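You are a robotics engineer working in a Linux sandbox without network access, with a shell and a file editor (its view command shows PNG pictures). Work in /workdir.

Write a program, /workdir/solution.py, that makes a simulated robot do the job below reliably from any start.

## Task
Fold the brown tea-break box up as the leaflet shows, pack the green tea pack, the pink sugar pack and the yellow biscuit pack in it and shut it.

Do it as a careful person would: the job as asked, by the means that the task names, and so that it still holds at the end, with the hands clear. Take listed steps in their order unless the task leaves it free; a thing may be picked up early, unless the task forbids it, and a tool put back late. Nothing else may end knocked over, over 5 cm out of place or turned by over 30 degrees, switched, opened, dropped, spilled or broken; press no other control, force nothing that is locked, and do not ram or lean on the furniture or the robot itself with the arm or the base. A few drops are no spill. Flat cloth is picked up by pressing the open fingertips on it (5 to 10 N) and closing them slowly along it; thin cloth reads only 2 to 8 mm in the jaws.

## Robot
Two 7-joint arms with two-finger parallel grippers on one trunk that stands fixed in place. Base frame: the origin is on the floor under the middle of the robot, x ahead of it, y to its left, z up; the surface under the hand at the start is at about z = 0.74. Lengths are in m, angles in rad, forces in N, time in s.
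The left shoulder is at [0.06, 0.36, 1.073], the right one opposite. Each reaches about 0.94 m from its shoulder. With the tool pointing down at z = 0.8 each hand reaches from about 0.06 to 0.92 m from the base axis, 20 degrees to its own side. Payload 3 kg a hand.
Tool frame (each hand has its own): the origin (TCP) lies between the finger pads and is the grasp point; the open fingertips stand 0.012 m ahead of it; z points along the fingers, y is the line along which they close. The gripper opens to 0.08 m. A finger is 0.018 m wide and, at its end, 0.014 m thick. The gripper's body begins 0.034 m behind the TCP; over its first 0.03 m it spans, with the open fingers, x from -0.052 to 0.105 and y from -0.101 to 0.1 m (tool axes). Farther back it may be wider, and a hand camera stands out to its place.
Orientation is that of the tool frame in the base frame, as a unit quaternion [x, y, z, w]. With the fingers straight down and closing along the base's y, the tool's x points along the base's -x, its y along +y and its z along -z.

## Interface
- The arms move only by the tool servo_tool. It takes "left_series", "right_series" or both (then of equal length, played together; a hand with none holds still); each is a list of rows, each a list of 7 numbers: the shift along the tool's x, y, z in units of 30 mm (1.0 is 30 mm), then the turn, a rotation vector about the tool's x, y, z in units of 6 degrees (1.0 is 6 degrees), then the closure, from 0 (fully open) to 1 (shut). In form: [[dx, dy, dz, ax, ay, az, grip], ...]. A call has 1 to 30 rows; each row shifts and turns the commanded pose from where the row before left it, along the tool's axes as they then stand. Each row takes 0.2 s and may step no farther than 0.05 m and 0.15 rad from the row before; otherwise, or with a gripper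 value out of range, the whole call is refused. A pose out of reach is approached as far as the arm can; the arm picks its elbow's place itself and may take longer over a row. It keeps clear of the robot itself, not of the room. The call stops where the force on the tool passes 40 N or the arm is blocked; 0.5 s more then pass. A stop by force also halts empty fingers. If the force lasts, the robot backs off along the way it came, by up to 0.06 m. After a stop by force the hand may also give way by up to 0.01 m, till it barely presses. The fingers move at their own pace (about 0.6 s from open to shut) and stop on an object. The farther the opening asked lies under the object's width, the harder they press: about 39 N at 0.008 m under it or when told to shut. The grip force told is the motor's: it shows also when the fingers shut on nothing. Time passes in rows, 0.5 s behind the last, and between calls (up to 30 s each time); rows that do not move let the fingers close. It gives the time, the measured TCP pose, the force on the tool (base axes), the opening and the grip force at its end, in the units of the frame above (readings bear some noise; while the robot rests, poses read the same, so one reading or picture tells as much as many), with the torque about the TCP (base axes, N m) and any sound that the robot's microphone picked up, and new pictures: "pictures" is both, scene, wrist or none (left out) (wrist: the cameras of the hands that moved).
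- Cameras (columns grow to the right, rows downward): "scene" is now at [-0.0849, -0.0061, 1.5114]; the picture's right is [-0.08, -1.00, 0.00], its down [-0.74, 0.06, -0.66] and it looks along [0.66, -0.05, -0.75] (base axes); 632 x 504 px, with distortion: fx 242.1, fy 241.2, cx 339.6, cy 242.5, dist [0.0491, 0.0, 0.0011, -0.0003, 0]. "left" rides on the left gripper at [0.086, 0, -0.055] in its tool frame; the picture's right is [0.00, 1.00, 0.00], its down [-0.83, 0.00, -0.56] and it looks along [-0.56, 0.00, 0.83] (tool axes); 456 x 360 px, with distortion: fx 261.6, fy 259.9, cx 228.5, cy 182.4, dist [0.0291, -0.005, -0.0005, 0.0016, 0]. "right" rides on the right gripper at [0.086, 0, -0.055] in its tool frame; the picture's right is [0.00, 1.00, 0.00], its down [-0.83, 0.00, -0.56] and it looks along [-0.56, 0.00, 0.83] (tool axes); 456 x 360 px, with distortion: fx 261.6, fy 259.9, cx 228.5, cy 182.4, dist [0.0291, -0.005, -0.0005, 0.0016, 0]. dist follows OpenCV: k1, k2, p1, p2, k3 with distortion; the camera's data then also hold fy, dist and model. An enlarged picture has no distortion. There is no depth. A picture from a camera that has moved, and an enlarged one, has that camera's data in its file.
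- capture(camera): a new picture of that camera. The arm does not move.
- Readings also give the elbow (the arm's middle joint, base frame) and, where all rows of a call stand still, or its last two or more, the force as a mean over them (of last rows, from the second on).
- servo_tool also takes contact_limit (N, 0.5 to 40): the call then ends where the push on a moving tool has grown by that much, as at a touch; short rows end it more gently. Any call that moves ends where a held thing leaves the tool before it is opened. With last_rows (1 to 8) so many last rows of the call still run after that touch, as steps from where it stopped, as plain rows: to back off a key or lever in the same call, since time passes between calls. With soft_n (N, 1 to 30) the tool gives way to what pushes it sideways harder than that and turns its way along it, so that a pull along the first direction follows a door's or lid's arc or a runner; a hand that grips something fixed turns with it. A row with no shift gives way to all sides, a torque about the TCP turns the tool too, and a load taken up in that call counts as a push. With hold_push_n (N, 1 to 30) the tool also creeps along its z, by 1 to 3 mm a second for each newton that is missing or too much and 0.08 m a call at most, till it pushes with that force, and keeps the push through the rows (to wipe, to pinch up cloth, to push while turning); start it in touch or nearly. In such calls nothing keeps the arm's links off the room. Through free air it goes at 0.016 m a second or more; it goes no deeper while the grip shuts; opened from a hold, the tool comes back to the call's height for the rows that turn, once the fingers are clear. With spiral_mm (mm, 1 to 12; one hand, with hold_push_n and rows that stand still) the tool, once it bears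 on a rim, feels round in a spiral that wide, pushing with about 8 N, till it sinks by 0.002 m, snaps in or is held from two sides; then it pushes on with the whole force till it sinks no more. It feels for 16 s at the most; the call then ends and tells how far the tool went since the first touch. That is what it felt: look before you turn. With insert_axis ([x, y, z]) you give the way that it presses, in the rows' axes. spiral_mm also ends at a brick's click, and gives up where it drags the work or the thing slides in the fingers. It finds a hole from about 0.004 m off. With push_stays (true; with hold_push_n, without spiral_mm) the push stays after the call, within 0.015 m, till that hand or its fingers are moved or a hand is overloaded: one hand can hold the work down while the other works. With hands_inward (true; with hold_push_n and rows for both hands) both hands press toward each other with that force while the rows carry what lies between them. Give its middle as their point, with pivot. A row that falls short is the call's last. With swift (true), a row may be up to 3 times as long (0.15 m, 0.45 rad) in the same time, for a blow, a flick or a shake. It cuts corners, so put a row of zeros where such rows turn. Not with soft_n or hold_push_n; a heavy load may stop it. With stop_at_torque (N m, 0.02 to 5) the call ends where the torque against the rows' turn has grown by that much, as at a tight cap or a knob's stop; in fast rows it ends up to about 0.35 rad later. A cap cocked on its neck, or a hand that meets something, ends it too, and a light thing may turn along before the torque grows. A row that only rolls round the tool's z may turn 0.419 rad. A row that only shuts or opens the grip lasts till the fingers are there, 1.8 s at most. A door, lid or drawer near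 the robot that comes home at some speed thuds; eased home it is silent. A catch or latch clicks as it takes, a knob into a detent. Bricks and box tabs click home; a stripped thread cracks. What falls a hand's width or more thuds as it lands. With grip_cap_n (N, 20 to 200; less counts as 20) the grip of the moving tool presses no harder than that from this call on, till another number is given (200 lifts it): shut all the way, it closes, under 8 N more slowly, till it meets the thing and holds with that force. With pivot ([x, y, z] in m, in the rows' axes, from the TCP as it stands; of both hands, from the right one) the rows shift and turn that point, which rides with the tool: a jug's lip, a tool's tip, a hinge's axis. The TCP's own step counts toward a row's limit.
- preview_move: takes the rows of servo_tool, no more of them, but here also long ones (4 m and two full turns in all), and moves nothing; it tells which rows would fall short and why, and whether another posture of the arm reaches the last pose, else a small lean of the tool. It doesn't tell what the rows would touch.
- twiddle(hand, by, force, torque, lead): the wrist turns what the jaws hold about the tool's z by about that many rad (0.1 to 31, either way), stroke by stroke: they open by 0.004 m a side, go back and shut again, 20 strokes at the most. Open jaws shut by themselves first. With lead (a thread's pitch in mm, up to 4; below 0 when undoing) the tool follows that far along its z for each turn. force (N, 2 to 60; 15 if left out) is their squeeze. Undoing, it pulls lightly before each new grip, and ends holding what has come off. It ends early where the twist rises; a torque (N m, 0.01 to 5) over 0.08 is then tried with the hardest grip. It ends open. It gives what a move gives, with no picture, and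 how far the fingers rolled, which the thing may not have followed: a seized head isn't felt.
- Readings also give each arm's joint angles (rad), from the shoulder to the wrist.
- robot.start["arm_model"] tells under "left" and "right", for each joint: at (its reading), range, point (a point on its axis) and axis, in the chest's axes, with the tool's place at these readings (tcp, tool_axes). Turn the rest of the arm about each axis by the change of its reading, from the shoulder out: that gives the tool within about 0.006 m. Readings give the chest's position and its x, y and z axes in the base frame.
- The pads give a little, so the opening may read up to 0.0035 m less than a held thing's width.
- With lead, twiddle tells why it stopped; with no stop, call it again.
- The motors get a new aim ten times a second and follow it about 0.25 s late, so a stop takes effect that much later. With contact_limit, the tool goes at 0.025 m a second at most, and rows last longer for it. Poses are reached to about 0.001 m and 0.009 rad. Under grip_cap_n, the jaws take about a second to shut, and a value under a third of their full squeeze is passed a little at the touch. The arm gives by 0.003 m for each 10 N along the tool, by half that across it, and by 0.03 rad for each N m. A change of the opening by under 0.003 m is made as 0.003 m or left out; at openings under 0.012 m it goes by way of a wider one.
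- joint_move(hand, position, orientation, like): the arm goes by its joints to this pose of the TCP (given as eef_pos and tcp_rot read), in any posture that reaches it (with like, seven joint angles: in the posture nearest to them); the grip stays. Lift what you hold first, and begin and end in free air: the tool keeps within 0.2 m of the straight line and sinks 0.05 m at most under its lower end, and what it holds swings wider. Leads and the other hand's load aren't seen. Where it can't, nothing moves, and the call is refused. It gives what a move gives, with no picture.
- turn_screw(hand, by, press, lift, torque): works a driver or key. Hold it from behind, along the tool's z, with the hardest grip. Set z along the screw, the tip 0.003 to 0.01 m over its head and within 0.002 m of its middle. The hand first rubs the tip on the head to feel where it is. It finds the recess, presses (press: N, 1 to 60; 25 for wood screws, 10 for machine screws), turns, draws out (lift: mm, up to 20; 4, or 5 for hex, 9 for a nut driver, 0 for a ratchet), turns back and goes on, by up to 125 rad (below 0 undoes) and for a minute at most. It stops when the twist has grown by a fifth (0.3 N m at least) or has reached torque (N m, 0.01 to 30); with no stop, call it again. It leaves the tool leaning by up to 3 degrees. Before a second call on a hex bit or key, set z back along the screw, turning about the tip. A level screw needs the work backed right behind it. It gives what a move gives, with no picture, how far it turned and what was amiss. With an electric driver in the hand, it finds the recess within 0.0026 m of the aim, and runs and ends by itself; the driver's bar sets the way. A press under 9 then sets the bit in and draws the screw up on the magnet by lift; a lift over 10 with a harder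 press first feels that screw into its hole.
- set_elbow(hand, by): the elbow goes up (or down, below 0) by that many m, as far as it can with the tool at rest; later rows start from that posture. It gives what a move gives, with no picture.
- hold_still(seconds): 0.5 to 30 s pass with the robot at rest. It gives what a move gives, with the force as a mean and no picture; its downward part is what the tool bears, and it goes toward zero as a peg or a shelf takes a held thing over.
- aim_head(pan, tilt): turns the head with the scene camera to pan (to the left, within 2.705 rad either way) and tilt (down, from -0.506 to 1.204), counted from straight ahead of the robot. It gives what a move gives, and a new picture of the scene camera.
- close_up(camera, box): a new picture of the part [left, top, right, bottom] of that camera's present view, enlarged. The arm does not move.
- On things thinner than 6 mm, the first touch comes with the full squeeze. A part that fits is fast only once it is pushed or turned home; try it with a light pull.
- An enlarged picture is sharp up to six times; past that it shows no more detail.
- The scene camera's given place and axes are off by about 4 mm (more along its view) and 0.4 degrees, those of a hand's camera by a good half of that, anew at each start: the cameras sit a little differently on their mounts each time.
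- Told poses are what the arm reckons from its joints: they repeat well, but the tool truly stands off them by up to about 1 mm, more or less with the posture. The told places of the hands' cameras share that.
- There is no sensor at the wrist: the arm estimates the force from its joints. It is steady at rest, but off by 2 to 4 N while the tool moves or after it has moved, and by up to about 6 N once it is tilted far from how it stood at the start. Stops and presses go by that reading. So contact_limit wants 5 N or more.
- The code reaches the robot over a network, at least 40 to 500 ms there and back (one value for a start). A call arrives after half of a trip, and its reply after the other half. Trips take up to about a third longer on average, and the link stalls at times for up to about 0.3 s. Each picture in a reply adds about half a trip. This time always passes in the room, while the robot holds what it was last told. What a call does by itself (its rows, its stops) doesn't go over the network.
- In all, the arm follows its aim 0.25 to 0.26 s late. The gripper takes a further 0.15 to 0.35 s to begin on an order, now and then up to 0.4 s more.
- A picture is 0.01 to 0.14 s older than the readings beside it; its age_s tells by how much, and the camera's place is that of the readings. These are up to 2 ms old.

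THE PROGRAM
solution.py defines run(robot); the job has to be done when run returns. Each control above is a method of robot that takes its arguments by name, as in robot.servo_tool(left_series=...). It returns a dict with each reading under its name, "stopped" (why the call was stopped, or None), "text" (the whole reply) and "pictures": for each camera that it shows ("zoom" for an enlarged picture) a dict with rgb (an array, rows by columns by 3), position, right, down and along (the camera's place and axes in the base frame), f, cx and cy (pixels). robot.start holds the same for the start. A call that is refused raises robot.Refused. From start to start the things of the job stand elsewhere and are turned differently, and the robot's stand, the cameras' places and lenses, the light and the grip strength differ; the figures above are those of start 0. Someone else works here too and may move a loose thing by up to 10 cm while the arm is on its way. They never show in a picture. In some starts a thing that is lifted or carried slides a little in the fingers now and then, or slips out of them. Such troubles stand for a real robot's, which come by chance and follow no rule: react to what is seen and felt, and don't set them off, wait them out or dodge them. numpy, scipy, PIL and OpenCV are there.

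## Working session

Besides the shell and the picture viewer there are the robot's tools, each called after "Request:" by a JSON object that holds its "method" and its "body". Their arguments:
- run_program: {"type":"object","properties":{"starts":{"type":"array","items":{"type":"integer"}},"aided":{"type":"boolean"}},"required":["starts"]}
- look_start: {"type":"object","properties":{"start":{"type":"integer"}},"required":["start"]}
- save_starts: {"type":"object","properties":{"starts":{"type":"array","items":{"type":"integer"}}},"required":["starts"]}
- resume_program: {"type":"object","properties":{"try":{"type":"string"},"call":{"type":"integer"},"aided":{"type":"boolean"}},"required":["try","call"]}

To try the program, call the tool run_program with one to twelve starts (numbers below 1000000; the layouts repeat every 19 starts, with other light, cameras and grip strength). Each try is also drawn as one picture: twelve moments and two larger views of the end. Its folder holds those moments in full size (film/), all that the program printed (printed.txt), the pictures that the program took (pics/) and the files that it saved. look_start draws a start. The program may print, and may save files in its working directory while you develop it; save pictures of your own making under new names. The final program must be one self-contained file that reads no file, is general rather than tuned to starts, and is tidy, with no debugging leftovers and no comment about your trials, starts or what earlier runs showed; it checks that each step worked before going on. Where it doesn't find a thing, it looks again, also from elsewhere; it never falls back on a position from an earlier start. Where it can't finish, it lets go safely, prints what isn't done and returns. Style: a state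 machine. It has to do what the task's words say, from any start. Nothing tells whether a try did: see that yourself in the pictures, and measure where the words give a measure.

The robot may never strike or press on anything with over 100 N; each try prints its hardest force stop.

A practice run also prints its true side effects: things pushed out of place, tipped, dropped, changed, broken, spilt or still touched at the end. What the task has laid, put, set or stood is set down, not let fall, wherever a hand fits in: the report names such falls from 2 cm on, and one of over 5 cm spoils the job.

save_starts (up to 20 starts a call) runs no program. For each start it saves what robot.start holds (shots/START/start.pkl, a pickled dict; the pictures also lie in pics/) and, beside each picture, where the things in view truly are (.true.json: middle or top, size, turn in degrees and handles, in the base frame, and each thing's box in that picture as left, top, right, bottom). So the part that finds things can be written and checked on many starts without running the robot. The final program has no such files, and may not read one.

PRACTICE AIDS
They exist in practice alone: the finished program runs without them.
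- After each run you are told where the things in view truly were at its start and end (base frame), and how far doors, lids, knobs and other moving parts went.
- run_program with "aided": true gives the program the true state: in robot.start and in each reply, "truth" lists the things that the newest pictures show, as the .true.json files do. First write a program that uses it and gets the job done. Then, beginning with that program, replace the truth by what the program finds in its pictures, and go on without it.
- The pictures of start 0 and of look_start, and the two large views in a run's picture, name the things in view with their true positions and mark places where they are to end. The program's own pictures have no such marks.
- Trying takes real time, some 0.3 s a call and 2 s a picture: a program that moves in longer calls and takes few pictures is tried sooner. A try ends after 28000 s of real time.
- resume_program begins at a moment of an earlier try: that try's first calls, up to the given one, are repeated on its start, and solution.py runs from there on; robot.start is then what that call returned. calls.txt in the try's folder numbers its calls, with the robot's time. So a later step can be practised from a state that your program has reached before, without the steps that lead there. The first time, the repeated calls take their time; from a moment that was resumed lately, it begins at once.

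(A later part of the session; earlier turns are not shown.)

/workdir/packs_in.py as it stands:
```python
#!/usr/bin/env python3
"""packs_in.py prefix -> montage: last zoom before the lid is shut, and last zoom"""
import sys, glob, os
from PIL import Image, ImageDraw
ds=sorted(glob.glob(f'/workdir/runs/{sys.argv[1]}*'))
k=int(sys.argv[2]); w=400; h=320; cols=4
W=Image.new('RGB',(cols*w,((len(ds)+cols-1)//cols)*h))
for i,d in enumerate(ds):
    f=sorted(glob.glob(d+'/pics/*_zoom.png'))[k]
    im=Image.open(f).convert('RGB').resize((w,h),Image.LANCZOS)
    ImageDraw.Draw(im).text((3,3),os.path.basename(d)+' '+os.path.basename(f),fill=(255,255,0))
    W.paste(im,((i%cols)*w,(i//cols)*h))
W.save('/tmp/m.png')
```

```bash
cd /workdir && sed -n 316,550p parts/e_job.py
```

```text
                           self.holding(wall).pushing(-15 * EZ).lasting(4)]}, speed=30)
        arms.go(side, finger(x - 6, 14), finger(x - 13, 30), finger(205, 56), finger(180, 82), finger(150, 98),
                finger(125, 104), speed=55)
        self.shape["front"] = 90
        arms.move({side: [finger(116, 105), finger(110, 106)],
                   -side: [self.holding((wall + 90) / 2), self.holding().pushing(-15 * EZ)]}, speed=50)
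        arms.go(side, *(finger(102 + 38 * cos(a), 68 + 38 * sin(a)) for a in (90, 105, 120, 135)), speed=60)
        arms.go(side, *(over_wall(box, side, *point) for point in ((100, 90, 42), (86, 84, 42), (87, 76, 50))),
                speed=35)

    def right_flap(self, side, outer):
        """Push a flap that is rolled but has sprung back upright, with the jaws astride it."""
        jaws, x = partial(over_wall, self.box, side), 73 + 63 * cos(outer)
        self.arms.go(side, jaws(x, 110, OPEN), jaws(x, 35, OPEN), speed=80)
        self.arms.go(-side, self.holding(90).pushing(-15 * EZ), speed=30)
        self.shape["front"] = 90
        self.arms.go(side, jaws(min(x, 85), 45, OPEN), jaws(70, 56, OPEN), jaws(87, 56, 50).lasting(5), speed=35)

    def lock_wall(self, side):
        """Squeeze the two walls together; in a light grip, stroke them down till the tabs click.

        The hand rises as it squeezes, so that the tabs do not drag on the base.  A press on the
        wall's top sends them fully home.
        """
        arms, jaws = self.arms, partial(over_wall, self.box, side)
        arms.go(side, jaws(87, 24, 50), speed=35)
        for _ in range(4):
            with suppress(Stopped):
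                arms.go(side, jaws(89, 22, 34).lasting(3), jaws(93, 24, 26).lasting(2), jaws(96, 26, 18).lasting(2),
                        jaws(100, 27.5, 0).lasting(6))
                arms.go(side, jaws(100, 27.5, 6).lasting(4), loose=True)
                for z in (22, 19, 17, 15.5, 14, 13):
                    if not arms.heard("click") and arms.force(side)[2] < 31:
                        arms.go(side, jaws(100, z, 6), speed=12)
            arms.go(side, jaws(100, 24, 6), speed=30, loose=True)
            if arms.heard("click"):
                break
        arms.go(side, jaws(100, 24, 30).lasting(4), jaws(100, 85, 30), loose=True)
        if not arms.heard("click"):
            raise Trouble(f"the {HAND[side]} wall's tabs did not click")
        with suppress(Stopped):
            arms.go(side, jaws(100, 80, 0).lasting(4), jaws(100, 70, 0), speed=40)
            arms.go(side, jaws(100, 65.5, 0).pushing(-15 * EZ), speed=8)
        arms.go(side, jaws(100, 90, 0), abreast(self.box, side))

    def pinch_wing(self, side, gap):
        """Sweep a wing forward with one finger and pinch it against the lid, down to an opening."""
        arms, wing = self.arms, partial(at_wing, self.box, side)
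        arms.arrive({side: [wing(190, -20, OPEN, 170), wing(185, 88, OPEN, 170), wing(132, 88, OPEN)]})
        arms.go(side, wing(132, 62, OPEN), wing(127, 42, OPEN), wing(114, 27, 64), wing(98, 22, 45), speed=80)
        arms.go(side, wing(72, 24, 45), *(wing(72, 62 - gap - more, gap + more) for more in (16, 12, 8, 4)),
                wing(72, 62 - gap, gap).lasting(4), speed=60, loose=True)
        arms.wait(6)
        arms.go(side, wing(74, 30, 36).lasting(3), wing(125, 28, 36), wing(190, 0, 36, 170), speed=120, loose=True)

    def crease_tuck(self, side):
        """Bend the tuck flap forward a little, so that a push from above will fold it."""
        arms, box = self.arms, self.box

        def tuck(lid, slant, gap=0):
            return over_lid(box, side, on_tuck(lid, slant, 40, 0), slant, gap, 45, lean=10)

        over = tuck(90, 0, 40).raised(45)
        arms.arrive({side: [over.moved(box.way(side * 130, 0)), over]})
        arms.go(side, tuck(90, 0, 40), tuck(90, 0).lasting(6), speed=100)
        arms.go(side, tuck(96, 10), tuck(103, 21), tuck(110, 32), speed=80, spin=23)
        arms.wait(3)
        arms.go(side, tuck(100, 28), tuck(90, 24), tuck(85, 26), speed=80, spin=23)
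        over = tuck(85, 26, 30).backed(45)
        arms.go(side, tuck(85, 26, 30).lasting(3), over, over.moved(box.way(side * 130, 0)), loose=True)
        self.shape["tuck"] = 21

    def bend_tuck(self):
        """Fold the tuck flap of the upright lid over with the palm of the right hand."""
        arms, box = self.arms, self.box

        def palm(y, z):
            return over_lid(box, 1, (y, z + 6.5), 0, OPEN, 72, lean=20, spot=(0, -34))

        arms.arrive({1: [palm(20, 295).moved(box.way(140, 0)), palm(52, 295), palm(52, 250)]})
        arms.go(1, palm(56, 222), palm(66, 203), palm(80, 186), palm(90, 175), speed=45)
        arms.wait(4)
        arms.go(1, palm(66, 186), palm(30, 196), palm(10, 208), palm(14, 212), palm(22, 265), speed=80)

    def lower_lid(self):
        """Pinch the tuck flap under the lid, lead it in behind the front wall and press the lid down."""
        arms, box = self.arms, self.box

        def on_tuck_flap(y, z, gap):
            return over_lid(box, 1, (y, z), -38, gap, 35, spot=(-1, 12))

        def closing(lid, y, z):
            return astride(box, 1, (y, z), on_lid(lid, 55))

        arms.go(1, on_tuck_flap(36, 240, 74), on_tuck_flap(36, 222, 74))
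        arms.go(1, on_tuck_flap(36, 200, 74), on_tuck_flap(32, 186, 74), on_tuck_flap(22, 174, 70),
                on_tuck_flap(16, 164, 66), pinching_lid(box, 1, 86).lasting(4), pinching_lid(box, 1, 79),
                pinching_lid(box, 1, 72), speed=40, loose=True)
        arms.go(-1, on_rim(box, -1, 68), speed=20)
        arms.go(-1, on_rim(box, -1, 85, y=-80), on_rim(box, -1, 125, 250, -70))
        self.pins.clear()
        arms.go(1, *(pinching_lid(box, 1, lid).raised(-1) for lid in (64, 56, 48, 40, 32)),
                speed=50, spin=17, loose=True)
        arms.go(1, closing(26, -46, 72), closing(21, -48, 71), closing(16, -53, 72).lasting(2),
                closing(13, -60, 76).lasting(2), closing(10, -70, 80).lasting(2), closing(3, -72, 79),
                speed=20, spin=17, loose=True)
        arms.go(1, closing(-4, -72, 74), speed=10, loose=True)
        arms.wait(8)
        arms.go(1, closing(12, -72, 90), speed=20, loose=True)
        arms.go(1, closing(12, -72, 90).raised(80))
        self.shape.update({part(side, "wing"): 89 for side in HAND})

    def inspect_lid(self):
        """Look at the lid from both sides; tell whether it lies level, which it does only when tucked in.

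        Shutting slides the box, so the lid's angle is sought again once the box's place is known.
        """
        self.arms.move({side: [peering(self.box, side)] for side in HAND})
        views = self.look(HAND)
        self.shape = self.fit(views, self.shape, self.half_done).shape
        self.park()
        return self.shape["back"] + self.shape["lid"] > 176.5

    def draw_out(self, name):
        """Find a pack, and slide it into the open if it is hemmed in; gives the hand for it and its place."""
        arms, panels = self.arms, panel_outlines(self.shape)
        standing = [points for points in panels if points[:, 2].max() > self.table + 30]
        others = [pack_corners(*pack) for pack in self.packs.items() if pack[0] != name]
        rooms = Room(standing, self.barred), Room(standing + others), Room(panels + others, self.surround.taken)
        for strokes_left in (3, 2, 1, 0):
            place = self.locate(name)
            side = 1 if place.origin[1] < 0 else -1
            self.park(side)
            if not (stroke := strokes_left and sliding_stroke(side, name, place, *rooms)):
                return side, place
            press, shift = stroke
            arms.arrive({side: [press.moved(shift).raised(215), press.raised(215), press.raised(25)]}, speed=140)
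            self.pin(side, press.raised, 0, -13 * EZ)
            arms.go(side, arms.aim[side].moved(shift), speed=30)
            self.unpin(side, 215)
            self.park(side)

    def pick(self, name, z):
        """Grip a pack across its width and lift it; gives the hand."""
        side, place = self.draw_out(name)
        hover, gap = pack_grip(side, place, 65, OPEN), gentle_gap(name)
        self.arms.arrive({side: [hover.raised(175), hover]})
        seen = find_pack(self.eyes.from_hand(side), name, self.table, place.origin, 200)
        if not seen or np.linalg.norm(seen.origin - place.origin) > 12 or abs(wrap(seen.yaw - place.yaw, 0, 180)) > 8:
            raise Moved(f"the {name} pack was moved")
        self.packs[name] = seen
        self.arms.go(side, pack_grip(side, seen, 32, OPEN), speed=120)
        if self.arms.feel(side, pack_grip(side, seen, z, OPEN), 10):
            raise Moved(f"the fingers came down on the {name} pack")
        self.arms.go(side, pack_grip(side, seen, z, gap).lasting(6))
        self.load = Load(side, name, np.zeros(3), [])
        self.load = self.load._replace(seat=self.slip())
        self.carry(pack_grip(side, seen, CARRY_Z, gap), speed=100)
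        return side

    def loaded(self):
        return 1.5 < self.arms.gap(self.load.side) - gentle_gap(self.load.name) < 8

    def slip(self):
        """How far the carried pack has slid along the tool's x and z, and how far it has pitched."""
        side, name, seat, _ = self.load
        if not self.loaded():
            raise Slipped(f"the {name} pack is not in the fingers")
        return pack_in_hand(self.eyes.from_hand(side), name, self.arms.pose(side)) - seat

    def carry(self, *waypoints, **options):
        side, name, _, way_back = self.load
        self.arms.arrive({side: waypoints}, loose=True, **options)
        if not self.loaded():
            raise Slipped(f"the {name} pack slipped out of the fingers")
        way_back += waypoints

    def set_down(self):
        """Lower the carried pack till it bears on the table, and let it go."""
        side, arms = self.load.side, self.arms
        aim = arms.aim[side].lasting(1)
        if self.loaded():
            with suppress(Stopped):
                arms.go(side, aim.raised(self.table + 14 - aim.pos[2]), speed=20, contact_limit=6)
        free = arms.aim[side].opened(min(arms.gap(side) + 14, OPEN))
        self.load = None
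        arms.go(side, free, free.backed(70).lasting(1), loose=True)

    def let_go(self):
        """Release whatever the hands hold or press, and take them clear."""
        if self.load:
            if self.loaded():
                self.arms.go(self.load.side, *self.load.way_back[::-1] or [self.arms.aim[self.load.side]], loose=True)
            self.set_down()
        for side in HAND:
            if side not in self.pins and not (self.grip and self.grip.side == side):
                aim = self.arms.aim[side].lasting(1)
                if aim.pos[2] < self.table + 235:
                    free, (x, y, z) = aim.opened(max(aim.gap, 30)), -90 * aim.rot[:, 2]
                    with suppress(Stopped):
                        self.arms.go(side, free, free.moved(vec(max(x, 0), y, z)).lasting(1), speed=90, loose=True)
                self.park(side)
        for side in list(self.pins):
            self.unpin(side)
        if self.grip:
            self.release_front()
        self.park()

    # ---- the states

    def survey(self):
        """Find the blank, and learn from several views of it how the cameras sit."""
        self.park()
        table = self.eyes.whole_table()
        x, y = brownest_spot(table, TABLE_HEIGHT)
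        shape = search_box(table, dict(FLAT, x=x - 50, y=y, z=TABLE_HEIGHT, yaw=-90), 70, 180)
        shape = fit_box([table], shape, dict(x=20, y=20, yaw=8)).shape
        middle = place_of(shape).world((0, 60, 0))
        views = [self.eyes.around(middle, 270)]
        for ahead, roll in ((-40, 0), (40, 170)):
            self.arms.move({side: [Pose(middle + (ahead, -side * 180, 170), turn(EZ, side * roll) @ DOWN, OPEN)]
                            for side in HAND})
            views += map(self.eyes.from_hand, HAND)
        self.park()
        table = self.eyes.whole_table()
        for free in (dict(z=10), {}):
            for mount in self.eyes.mounts.values():
                mount[:] = 0
            fit = fit_box(views + [table], shape, dict(x=20, y=20, yaw=3, **free), MOUNT_SPREAD,
                          reaches=(20, 14, 8, 4, 2.5, 2.5))
            if abs(fit.shape["z"] - TABLE_HEIGHT) > 7:
                break
        found, sought = sum(fit.support.values())
        if found < 0.88 * sought:
            raise Moved("the views of the blank do not agree")
```

```bash
cd /workdir && cat parts/c_arms.py
```

```text
# ------------------------------------------------------------------------------------ moving

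DOWN = tool_axes(-EZ, -EX)
ROW_TIME, MOST_ROWS = 0.2, 30
SHOULDER = {side: vec(60, -side * 360) for side in HAND}


def swing_and_roll(side, rot):
    """Tool axes as a lean from upright (a rotation vector) and the camera's turn outward."""
    axis = np.cross(-EZ, rot[:, 2])
    swing = axis / (np.linalg.norm(axis) + 1e-12) * heading(-rot[2, 2], np.linalg.norm(axis))
    camera = Rotation.from_rotvec(-swing, degrees=True).apply(rot[:, 0])
    return np.append(swing, wrap(heading(-camera[0], -side * camera[1]), middle=60))


def upright(side, pose):
    return pose._replace(rot=turn(EZ, side * swing_and_roll(side, pose.rot)[3]) @ DOWN, rows=1)


def between(side, start, goal, share):
    """A pose part of the way to a goal; the wrist rolls the way that stays within its range."""
    a, b = swing_and_roll(side, start.rot), swing_and_roll(side, goal.rot)
    *swing, roll = a + (b - a) * share
    rot = Rotation.from_rotvec(swing, degrees=True).as_matrix() @ turn(EZ, side * roll) @ DOWN
    return Pose(start.pos + (goal.pos - start.pos) * share, rot, goal.gap)


def fill_in(side, start, waypoints, speed, spin):
    """One pose for each row of a move along the waypoints."""
    poses = []
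    for goal in waypoints:
        rots = [between(side, start, goal, share).rot for share in np.linspace(0, 1, 5)]
        angle = 4 * np.degrees(max(np.linalg.norm(turn_between(a, b)) for a, b in zip(rots, rots[1:])))
        seconds = max(np.linalg.norm(goal.pos - start.pos) / speed, angle / spin)
        count = max(goal.rows, int(np.ceil(seconds / ROW_TIME - 1e-6)))
        poses += [between(side, start, goal, (i + 1) / count) for i in range(count)]
        start = goal
    return poses


def rows_along(start, poses):
    rows = []
    for pose in poses:
        shift = start.rot.T @ (pose.pos - start.pos) / 30
        rotation = np.degrees(turn_between(start.rot, pose.rot)) / 6
        rows.append([*map(float, shift), *map(float, rotation), float(np.clip(1 - pose.gap / 80, 0, 1))])
        start = pose
    return rows


class Stopped(Trouble):
    """A move ended early."""


class Arms:
    """Both arms, with the poses they were last told to hold."""

    def __init__(self, robot):
        self.robot, self.reading, self.sounds = robot, robot.start, []
        self.aim = {side: self.pose(side) for side in HAND}

    def call(self, control, **arguments):
        reply = getattr(self.robot, control)(**arguments)
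        if "left_eef_pos" in reply:
            self.reading = reply
        if reply.get("heard"):
            self.sounds.append(str(reply["heard"]))
        return reply

    def heard(self, sound):
        return any(sound in heard for heard in self.sounds)

    def read(self, side, name):
        return np.array(self.reading[f"{HAND[side]}_{name}"], float)

    def gap(self, side):
        return float(self.read(side, "finger_gap")) * 1000

    def force(self, side):
        return self.read(side, "wrist_force")

    def pose(self, side):
        rot = Rotation.from_quat(self.read(side, "tcp_rot")).as_matrix()
        return Pose(self.read(side, "eef_pos") * 1000, rot, self.gap(side))

    def lag(self, side):
        """How far the hand is from its aim: a distance and an angle."""
        pose, aim = self.pose(side), self.aim[side]
        return (np.linalg.norm(pose.pos - aim.pos),
                np.degrees(np.linalg.norm(turn_between(pose.rot, aim.rot))))

    def shortfall(self, side):
        """The lag less the arm's give under the force that it bears."""
        return self.lag(side) - vec(0.4 * np.linalg.norm(self.force(side)), 0)

    def balls(self, side):
        """Spheres (middle and radius) that cover an arm."""
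        pose, roll = self.pose(side), self.read(side, "joint angles")[6]
        wrist, cuff, palm, left, right, camera = pose.world(vec(
            (88 * np.cos(roll), -side * 88 * np.sin(roll), -207), (0, 0, -207), (0, 0, -100),
            (0, -75, -65), (0, 75, -65), (90, 0, -62)))
        elbow = self.read(side, "elbow") * 1000
        chains = [(vec(*SHOULDER[side], 1073), elbow, 90), (elbow, wrist, 90), (wrist, cuff, 65), (cuff, palm, 55),
                  (left, right, 40), (palm, camera, 25)]
        chains += [(pose.pos + pose.rot[:, 1] * finger * (pose.gap / 2 + 7), end, 18)
                   for finger, end in ((-1, left), (1, right))]
        return np.vstack([np.linspace((*a, radius), (*b, radius), 5) for a, b, radius in chains])

    def in_posture(self, side, joints):
        return np.abs(self.read(side, "joint angles") - joints).max() < 0.1

    def take_posture(self, side, pose, joints):
        """Go by the joints, through free air, to a pose, in the posture nearest to the given one."""
        stopped = self.call("joint_move", hand=HAND[side], position=list(pose.pos / 1000), like=list(joints),
                            orientation=list(Rotation.from_matrix(pose.rot).as_quat()))["stopped"]
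        self.aim[side] = pose._replace(gap=self.aim[side].gap)
        if stopped:
            self.take_pose_as_aim(side)
            raise Stopped(stopped)

    def take_pose_as_aim(self, side):
        self.aim[side] = self.pose(side)._replace(gap=self.aim[side].gap)

    def wait(self, seconds):
        self.call("hold_still", seconds=seconds)

    def queues(self, paths, speed, spin):
        queues = {side: fill_in(side, self.aim[side], path, speed, spin) for side, path in paths.items()}
        length = max(map(len, queues.values()), default=0)
        return {side: queue + queue[-1:] * (length - len(queue)) for side, queue in queues.items()}

    def series(self, queues):
        return {f"{HAND[side]}_series": rows_along(self.aim[side], queue) for side, queue in queues.items()}

    def move(self, paths, speed=220, spin=40, loose=False, **options):
        """Lead one hand or both along their waypoints (mm/s, degrees/s).

        loose: what lies between the fingers is meant to slide out of them.
        """
        queues = self.queues(paths, speed, spin)
        while left := max(map(len, queues.values()), default=0):
            count = -(-left // -(-left // MOST_ROWS))
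            batch = {side: queue[:count] for side, queue in queues.items()}
            stopped = self.call("servo_tool", **self.series(batch), **options)["stopped"]
            self.aim.update({side: poses[-1] for side, poses in batch.items()})
            distance, angle = np.max([self.shortfall(side) for side in batch], axis=0)
            if stopped or distance > 13 or angle > 7:
                for side, poses in batch.items():
                    self.take_pose_as_aim(side)
                    count = 1 + np.argmin([np.linalg.norm(pose.pos - self.aim[side].pos) for pose in poses])
                if not (loose and "left the tool" in (stopped or "")):
                    raise Stopped(stopped or f"an arm fell short by {distance:.0f} mm, {angle:.0f} degrees")
            queues = {side: queue[count:] for side, queue in queues.items()}

    def go(self, side, *waypoints, **options):
        self.move({side: waypoints}, **options)

    def arrive(self, paths, **options):
        """A move that ends in free air, made good where an arm did not follow exactly."""
        self.move(paths, **options)
        for side, path in paths.items():
            if np.any(self.lag(side) > vec(2.0, 1.2)):
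                self.wait(0.5)
            if np.any(self.lag(side) > vec(2.0, 1.2)):
                self.take_pose_as_aim(side)
                self.go(side, path[-1], speed=50)

    def feel(self, side, pose, force, speed=25):
        """Go slowly toward a pose; tell whether something was touched on the way."""
        try:
            self.go(side, pose, speed=speed, contact_limit=force)
        except Stopped:
            return True
        return False

    def can_follow(self, stages):
        """Whether the arms reach a list of {side: pose} in turn and keep clear of each other."""
        rows, poses = {side: [] for side in stages[0]}, dict(self.aim)
        for stage in stages:
            halves = 2 if any(abs(swing_and_roll(side, pose.rot) - swing_and_roll(side, poses[side].rot))[3] > 120
                              for side, pose in stage.items()) else 1
            for side in rows:
                goal = stage.get(side, poses[side])
                rows[side] += [between(side, poses[side], goal, (i + 1) / halves) for i in range(halves)]
                poses[side] = goal
        return "fall short" not in self.call("preview_move", **self.series(rows))["text"]


class Eyes:
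    """The three cameras, with what is known of how they sit on their mounts."""

    def __init__(self, arms):
        self.arms = arms
        self.mounts = {camera: np.zeros(6) for camera in ("scene", *HAND.values())}
        self.wide = self.view("scene", arms.reading["pictures"]["scene"])

    def view(self, camera, picture):
        balls = np.vstack([self.arms.balls(side) for side in HAND if HAND[side] != camera])
        return View(camera, picture, self.mounts, balls)

    def close_up(self, points):
        """An enlarged view, by the scene camera, of the part of the room that holds the points."""
        pixels = self.wide.project(np.array(points))[0]
        size = vec(self.wide.width, self.wide.height) - 1
        half = size * min((np.ptp(pixels, axis=0) / size).max(), 1) / 2
        middle = np.clip((pixels.min(axis=0) + pixels.max(axis=0)) / 2, half, size - half)
        box = [int(v) for v in (*(middle - half), *(middle + half))]
        return self.view("scene", self.arms.call("close_up", camera="scene", box=box)["pictures"]["zoom"])

    def around(self, centre, radius):
        return self.close_up([centre + radius * vec(cos(a), sin(a), 0) for a in range(0, 360, 45)])

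    def whole_table(self):
        return self.close_up([(x, y, TABLE_HEIGHT) for x in (230, 950) for y in (-600, 480)])

    def from_hand(self, side):
        camera = HAND[side]
        return self.view(camera, self.arms.call("capture", camera=camera)["pictures"][camera])
```

```bash
cd /workdir && grep -n "^def \|^class " parts/b_sight.py && sed -n '/^def search_box/,/^def fit_box/p' parts/b_sight.py | head -120 && sed -n '/^def brownest_spot/,/^def /p' parts/b_sight.py; cat devtail.py; cat cfg.py
```

```text
5:class View:
65:class Outline:
137:def fit_box(views, shape, spread, mount_spread=None, reaches=(14, 8, 4, 2.5)):
174:def search_box(view, shape, shift, swing, pivot=(0, 50, 0)):
196:def search_folds(views, shape, choices):
202:def brownest_spot(view, z):
211:def pack_corners(name, place):
216:def find_pack(view, name, z, near=(600, 0), radius=620):
245:def pack_in_hand(view, name, tool):
263:def pack_in_box(view, name, box):
272:class Room:
291:def surroundings(view, z, known):
302:def barred_places(view, z, surround, near):
def search_box(view, shape, shift, swing, pivot=(0, 50, 0)):
    """The shape moved by up to shift, and turned by up to swing, to where the view shows it."""
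    outline = Outline(view, shape)
    some = np.flatnonzero(outline.outer)[::3]
    if len(some) < 7:
        return shape
    points, outward = outline.points(panel_frames(shape))[some], outline.out[some] * 8 / outline.grain[some, None]
    centre, brown = place_of(shape).world(pivot), cv2.GaussianBlur(view.brown, (0, 0), 3)
    steps = np.arange(-shift, shift + 1, 10)
    shifts = vec(*((x, y, 0) for x, y in product(steps, steps)))
    best = (-np.inf, None, None)
    for angle in np.arange(-swing, swing + 1, 4):
        pixels = view.project((points - centre) @ turn(EZ, angle).T + centre + shifts[:, None])[0]
        out = outward @ turn(EZ, angle)[:2, :2]
        fall = view.read(brown, pixels - out) - view.read(brown, pixels + out)
        score = np.clip(np.nan_to_num(fall), -0.3, 0.3).mean(axis=1)
        best = max(best, (score.max(), angle, tuple(shifts[score.argmax()])))
    _, angle, shift = best
    x, y, _ = turn(EZ, angle) @ (place_of(shape).origin - centre) + centre + shift
    return dict(shape, x=x, y=y, yaw=wrap(shape["yaw"] + angle))


def search_folds(views, shape, choices):
    """The shape with that choice of crease angles which the views bear out best."""
    return max(({**shape, **choice} for choice in choices),
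               key=lambda trial: sum(Outline(view, trial).explained(5) for view in views))


def brownest_spot(view, z):
    """The middle of the largest brown patch on the table."""
    xs, ys = np.arange(200, 950, 10), np.arange(-450, 451, 10)
    brown = np.nan_to_num(view.from_above(view.brown * ~view.colours["yellow"], xs, ys, z))
    brown = cv2.GaussianBlur(np.clip(brown - np.median(brown), 0, 0.3), (0, 0), 8)
    i, j = np.unravel_index(brown.argmax(), brown.shape)
    return xs[i], ys[j]


def pack_corners(name, place):
    """The eight corners of a pack; its place is under its middle, with X along its length."""
    return place.world(vec(*product((-0.5, 0.5), (-0.5, 0.5), (0, 1))) * PACKS[name])


def find_pack(view, name, z, near=(600, 0), radius=620):
    """The place of a pack that lies flat at height z and is wholly in view, or None."""
    step, top, eye = 1.5, z + PACKS[name][2], view.eye()
    xs, ys = (np.arange(middle - radius, middle + radius, step) for middle in near[:2])
    mask = np.uint8(view.from_above(view.colours[name], xs, ys, top) > 0.5)
    mask = cv2.morphologyEx(cv2.morphologyEx(mask, cv2.MORPH_CLOSE, np.ones((5, 5))),
                            cv2.MORPH_OPEN, np.ones((2, 2)))
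    ways = vec(*((cos(a), sin(a)) for a in range(0, 360, 12))).T

    def misses(values, extents):
        x, y, yaw, margin = values  # the coloured patch ends about 1.3 mm short of the pack's edges
        rays = pack_corners(name, Place(x, y, yaw, z)) - eye
        corners = eye + rays * (top - eye[2]) / rays[:, 2:]
        return np.append((corners[:, :2] @ ways).max(axis=0) + margin - 1.3 - extents, margin)

    fits = []
    for contour in cv2.findContours(mask, cv2.RETR_EXTERNAL, cv2.CHAIN_APPROX_SIMPLE)[0]:
        points = contour[:, 0, ::-1] * step + (xs[0], ys[0])
        if 0.6 < cv2.contourArea(cv2.convexHull(contour)) * step ** 2 / PACKS[name][:2].prod() < 2.2:
            fits += [least_squares(misses, (*points.mean(axis=0), yaw, 0), args=((points @ ways).max(axis=0),))
                     for yaw in (0, 60, 120)]
    best = min(fits, key=lambda fit: fit.cost, default=None)
    if best is None:
        return None
    place = Place(*best.x[:3], z)
    tolerance = 1.5 + 0.7 * np.linalg.norm(place.origin - eye) / view.picture["f"]
    return place if max(np.sqrt(np.mean(best.fun ** 2)), abs(best.x[3]) / 1.5) < tolerance else None


def pack_in_hand(view, name, tool):
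    """Where a gripped pack's middle is along the tool's x and z, and how it is pitched."""
    patches = cv2.morphologyEx(np.uint8(view.colours[name]), cv2.MORPH_OPEN, np.ones((3, 3)))
    contours = cv2.findContours(patches, cv2.RETR_EXTERNAL, cv2.CHAIN_APPROX_NONE)[0]
    pixels = max(contours, key=cv2.contourArea, default=np.zeros((1, 1, 2)))[:, 0]
    ways = vec(*((sin(a), -cos(a)) for a in (*range(-96, 97, 8), -100, 100))).T
    edges = vec(*product(np.linspace(-0.1, 0.5, 60), (-0.5, 0.5), (-0.5, 0.5))) * PACKS[name]

    def misses(values):
        x, z, pitch = values
        model = view.project(tool.world(edges @ turn(EY, pitch).T + (x, 0, z)))[0]
        sideways = pixels[:, 0].min() + pixels[:, 0].max() - model[:, 0].min() - model[:, 0].max()
        model = model[model[:, 1] <= max(view.height, model[:, 1].min())] + (sideways / 2, 0)
        return (model @ ways).max(axis=0) - (pixels @ ways).max(axis=0)

    return least_squares(misses, (-8, 10, 1)).x


def pack_in_box(view, name, box):
    """Whether a pack lies in the box."""
    xs, ys = (np.arange(middle - 130, middle + 130.0) for middle in box.origin[:2])
    mask = np.uint8(view.from_above(view.colours[name], xs, ys, box.origin[2] + CARD + PACKS[name][2]) > 0.5)
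    rows, columns = np.nonzero(cv2.morphologyEx(mask, cv2.MORPH_OPEN, np.ones((4, 4))))
    x, y, _ = box.local(np.column_stack([xs[rows], ys[columns], 0 * rows])).T
    return np.sum((abs(x) < 100) & (abs(y - 20) < 80)) > 400


class Room:
    """A map of the table that tells how far each spot is from the nearest taken one."""
    CELL = 2.0
    XS, YS = np.arange(150, 1000, CELL), np.arange(-700, 700, CELL)

    def __init__(self, outlines=(), taken=0):
        self.taken = np.zeros((len(self.XS), len(self.YS)), np.uint8) | np.uint8(taken)
        for points in outlines:
            cv2.fillConvexPoly(self.taken, cv2.convexHull(self.cells(points)[:, ::-1].copy()), 1)
        self.distance = cv2.distanceTransform(1 - self.taken, cv2.DIST_L2, 3).clip(0, 1000) * self.CELL

    def cells(self, points):
        cells = (points[:, :2] - (self.XS[0], self.YS[0])) / self.CELL + 0.5
        return np.int32(np.clip(cells, 0, vec(*self.taken.shape) - 1))

    def clearance(self, points):
        return self.distance[tuple(self.cells(points).T)].min()


def surroundings(view, z, known):
    """The table's edges and what stands on it: all sharp detail apart from the known outlines."""
    eye = view.eye()
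def brownest_spot(view, z):
    """The middle of the largest brown patch on the table."""
    xs, ys = np.arange(200, 950, 10), np.arange(-450, 451, 10)
    brown = np.nan_to_num(view.from_above(view.brown * ~view.colours["yellow"], xs, ys, z))
    brown = cv2.GaussianBlur(np.clip(brown - np.median(brown), 0, 0.3), (0, 0), 8)
    i, j = np.unravel_index(brown.argmax(), brown.shape)
    return xs[i], ys[j]


def pack_corners(name, place):
# ---------------------------------------------------------------- development only
import pickle, glob, time, traceback, sys, os
np.set_printoptions(precision=1, suppress=True, linewidth=200)
CFG=dict(STOP=None,RETRY=0,VERBOSE=0,FROM=[],AT=None)
exec(open('/workdir/cfg.py').read(),CFG)
_log=open('log.txt','w')
def log(*a): print(*a,file=_log,flush=True)
NAMES={'front wall':'front','back wall':'back','lid':'lid','tuck flap':'tuck'}
for _s in ('left','right'):
    NAMES.update({f'{_s} outer wall':f'{_s} outer',f'{_s} inner wall':f'{_s} inner',f'{_s} wall top':f'{_s} top',f'{_s} lid wing':f'{_s} wing',f'{_s} back ear':f'{_s} back ear',f'{_s} front ear':f'{_s} front ear'})
def short(n): return ''.join({'left':'l','right':'r','front':'F','back':'B','ear':'e','outer':'O','inner':'I','top':'T','lid':'L','base':'b','wing':'w','tuck':'K'}[w] for w in n.split())
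def true_shape(T):
    out={}; ts={t['name'][20:]:t for t in T if 'tea-break' in t['name']}
    for k,t in ts.items():
        if k in NAMES: out[NAMES[k]]=t['now']
    if '' in ts:
        b=ts['']; out.update(x=b['centre'][0]*1000,y=b['centre'][1]*1000,yaw=b['yaw'],tilt=b['tilt'],base=b['tilt'])
        if 'back' in out: out['back']-=b['tilt']
        ey=vec(-sin(b['yaw']),cos(b['yaw']),0)
        for wall,sg in (('back',1),('front',-1)):
            for sd in ('left','right'):
                k=f'{sd} {wall} ear'
                if wall not in out and k in ts:
                    ax=np.array(ts[k]['axis'])*(1 if k[0]=='l' else -1)*sg; out[wall]=heading(ax@ey*sg,ax[2])-(b['tilt'] if wall=='front' else 0)
    for t in T:
        if t['name'].endswith(' pack'): out[t['name'].split()[0]]=(t['centre'][0]*1000,t['centre'][1]*1000,t['centre'][2]*1000,t['yaw'],t.get('tilt',0))
    return out
class Spy:
    def __init__(s,robot,n0=0): s.r=robot; s.start=robot.start; s.Refused=robot.Refused; s.n=n0; s.truth={}; s.pics=[]; s.t=robot.start['t']; s.job=None; s.ey=0; s.fmax=0
    def __getattr__(s,name):
        def f(**k):
            r=getattr(s.r,name)(**k); s.n+=1; s.t=r.get('t',s.t)
            if name in('servo_tool','joint_move','set_elbow','hold_still'):
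                pickle.dump((s.n,name,k,{a:r[a] for a in r if a.split('_')[-1] in('joint angles','pos','rot','elbow','stopped','t')}),_trace); _trace.flush()
            if r.get('pictures'):
                T=true_shape(r.get('truth',[])); s.truth.update(T); s.pics.append((s.n,k.get('camera'),T))
            if name=='preview_move' and 'fall short' in r['text']: log('   preview:',r['text'].replace('\n',' ').replace(' hand would fall short','')[:170])
            if name=='joint_move' and CFG['VERBOSE']: log(f'   [{s.n}] elbow',k['hand'],fm(r[k['hand']+'_elbow'],2),f"t={r['t']:.1f}")
            if r.get('heard'): log(f'   [{s.n}] heard',r['heard'])
            if r.get('stopped') and not k.get('contact_limit'): log(f'   [{s.n}] stopped',r['stopped'][:110])
            if 'right_elbow' in r:
                s.ey=min(s.ey,r['right_elbow'][1]); s.fmax=max(s.fmax,*(np.linalg.norm(r[h+'_wrist_force']) for h in HAND.values()))
                if name=='servo_tool' and s.job and s.job.shape:
                    B=s.job.box; line=f'   [{s.n}] L{sys._getframe(2).f_lineno if 0 else where()}'
                    for h in HAND.values():
                        if h+'_series' in k:
                            R=Rotation.from_quat(r[h+'_tcp_rot']).as_matrix(); tip=B.local(np.array(r[h+'_eef_pos'])*1000+R[:,2]*12)
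                            line+=f" {h[0]}({tip[0]:.1f},{tip[1]:.1f},{tip[2]:.1f}) F{fm(B.axes.T@r[h+'_wrist_force'])} g{r[h+'_finger_gap']*1000:.1f} j{r[h+'_joint angles'][3]:.1f},{r[h+'_joint angles'][4]:.1f},{r[h+'_joint angles'][5]:.1f},{r[h+'_joint angles'][6]:.1f} e{r[h+'_elbow'][1]:.2f}"
                    print(line,file=_moves,flush=True)
            return r
        return f
_moves=open('moves.txt','w'); _trace=open('trace.pkl','wb')
def where():
    return '>'.join(f'{f.name}:{f.lineno}' for f in traceback.extract_stack() if hasattr(Job,f.name) and f.name not in('step','<lambda>') and f.filename==__file__ and f.lineno<TAIL)
TAIL=where.__code__.co_firstlineno-60
def fm(v,k=0): return '('+','.join(f'{x:.{k}f}' for x in v)+')'
class P(pickle.Pickler):
    def persistent_id(s,o):
        if isinstance(o,Spy): return 'robot'
        if isinstance(o,type) and globals().get(o.__name__) is o and o.__module__==Job.__module__: return o.__name__
class U(pickle.Unpickler):
    def persistent_load(s,p): return s.spy if p=='robot' else globals()[p]
_fit=Job.fit; LOOKS=[]
def fit(self,views,shape,unsure):
    spy=self.arms.robot; f=_fit(self,views,shape,unsure); pics=spy.pics[-len(views):]; T={}
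    for p in pics: T.update(p[2])
    LOOKS.append(dict(where=where(),pics=[p[:2] for p in pics],balls=[v.balls for v in views],prior=dict(shape),unsure=unsure,fit=dict(f.shape),truth=T,mounts={k:v.copy() for k,v in self.eyes.mounts.items()}))
    pickle.dump(LOOKS,open('looks.pkl','wb'))
    fo,so=sum(f.support.values()); S=f.shape
    e=f"err{fm((S['x']-T['x'],S['y']-T['y'],wrap(S['yaw']-T['yaw'])),1)}" if 'x' in T else ''
    log(f"  [{spy.n}] look {fo:.0f}/{so:.0f} d{f.doubt['x']:.1f},{f.doubt['y']:.1f},{f.doubt['yaw']:.1f} {fm((S['x'],S['y'],S['yaw']))} {e}",
        *[f"{short(k)}={S[k]:.0f}"+(f"/{T[k]:.0f}" if k in T else '') for k in FLAT if (abs(S[k])>2.5 or abs(T.get(k,0))>2.5) and not (k.split()[0] in [HAND[s] for s in self.locked] and k[-4:]!='wing')],
        *[f"{n[0]}{fm(self.box.local(T[n][:3]))}/{wrap(T[n][3]-S['yaw']-90,0,180):.0f}/{T[n][4]}" for n in PACKS if n in T and len(self.locked)==2 and abs(self.box.local(T[n][:3])[0])<150])
    return f
Job.fit=fit
_slip=Job.slip
def slip(self):
    s=_slip(self); log('   slip',self.load.name,fm(s,1)); return s
Job.slip=slip
def film(job,after,cams=None):
    go=Arms.move
    def move(self,paths,*a,**k):
        try: go(self,paths,*a,**k)
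        finally:
            spy=self.robot
            if any(a in where() for a in after):
                for c in cams or [HAND[s] for s in paths]:
                    if c=='scene': job.box_views()
                    else: spy.capture(camera=c)
                T=spy.truth; log('   film',where(),*[f'{short(k)}={T[k]:.0f}' for k in FLAT if abs(T.get(k,0))>1.5],fm([T.get(k,0) for k in('x','y','yaw')],1))
    Arms.move=move
def run(robot):
    spy=Spy(robot); state=State.SURVEY; setbacks=Counter()
    if robot.start['t']>0:
        def t_of(f): return pickle.load(open(f,'rb'))
        fns=[f for r_ in CFG['FROM'] for f in glob.glob(f"/workdir/runs/{r_}/state_*.pkl") if abs(t_of(f)-robot.start['t'])<0.02]
        fn=CFG.get('STATE') or max(fns,key=os.path.getmtime)
        u=U(open(fn,'rb')); u.spy=spy; t=u.load()
        spy.n,state,job=u.load(); job.arms.reading=robot.start; log('resumed',fn)
        if CFG['AT']: state=State[CFG['AT']]
    else: job=Job(spy)
    spy.job=job; t0=time.time()
    if 'hook' in CFG: CFG['hook'](globals(),job)
    if 'lab' in CFG:
        for s in HAND: job.arms.aim[s]=job.arms.pose(s)
        exec(CFG['lab'],dict(globals(),job=job,self=job,arms=job.arms,spy=spy)); return
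    while state is not State.DONE:
        log(f'[{spy.n}] t={spy.t:.0f} {state.name} (elbow {spy.ey:.2f}, Fmax {spy.fmax:.0f})'); spy.ey=spy.fmax=0
        with open(f'state_{spy.n:04d}_{state.name}.pkl','wb') as f: p=P(f); p.dump(spy.t); p.dump((spy.n,state,job))
        if state.name==CFG['STOP']: break
        try:
            before=state; state=job.step(state)
            if before is State.SURVEY:
                T=spy.truth; S=job.shape; log('  far',job.far_limit,'z',S['z'],*job.eyes.mounts.values(),*[f"{n[0]}{fm(p.origin[:2])}"+(fm(p.origin[:2]-T[n][:2]) if n in T else '') for n,p in job.packs.items()])
        except (Trouble,robot.Refused) as e:
            tb=[f for f in traceback.extract_tb(e.__traceback__) if f.lineno<TAIL and hasattr(Job,f.name)]
            log(f'  [{spy.n}] TROUBLE',type(e).__name__,str(e)[:150],'@',*[f'{f.name}:{f.lineno}' for f in tb]); setbacks[state]+=1
            if job.shape:
                job.box_views(HAND); T=spy.truth; log('    truth',*[f'{short(k)}={T[k]:.0f}' for k in FLAT if abs(T.get(k,0))>2.5],fm([T.get(k,0) for k in('x','y','yaw','tilt')]))
            if setbacks[state]>CFG['RETRY']+2*isinstance(e,(Moved,Slipped)): break
            for _ in range(3):
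                try: job.let_go(); break
                except (Trouble,robot.Refused) as e2: log('   let_go failed',str(e2)[:100],[f'{f.name}:{f.lineno}' for f in traceback.extract_tb(e2.__traceback__) if hasattr(Job,f.name)])
    log(f'[{spy.n}] t={spy.t:.0f} END {state.name} real {time.time()-t0:.0f} (elbow {spy.ey:.2f}, Fmax {spy.fmax:.0f})')
RETRY=4
FROM=[]
```

```bash
cd /workdir && ./packs_in.py 115 -3 && cp /tmp/m.png /tmp/m1.png && ./leaf.py 115 && cp /tmp/m.png /tmp/m2.png
```

```text
115_start151 31 dx -1 (max 0) dy -1
115_start152 6 dx -28 (max 10) dy -24
115_start153 7 dx -1 (max -1) dy 0
115_start154 42 dx 0 (max 0) dy 0
115_start155 11 dx -1 (max -1) dy 0
115_start156 10 dx -1 (max -1) dy -1
115_start157 10 dx -2 (max -2) dy 0
115_start158 12 dx -1 (max -1) dy -1
115_start159 21 dx -1 (max -1) dy 0
115_start160 14 dx -1 (max -1) dy 0
115_start161 9 dx -2 (max -2) dy -1
115_start162 5 dx -1 (max 16) dy -14
```

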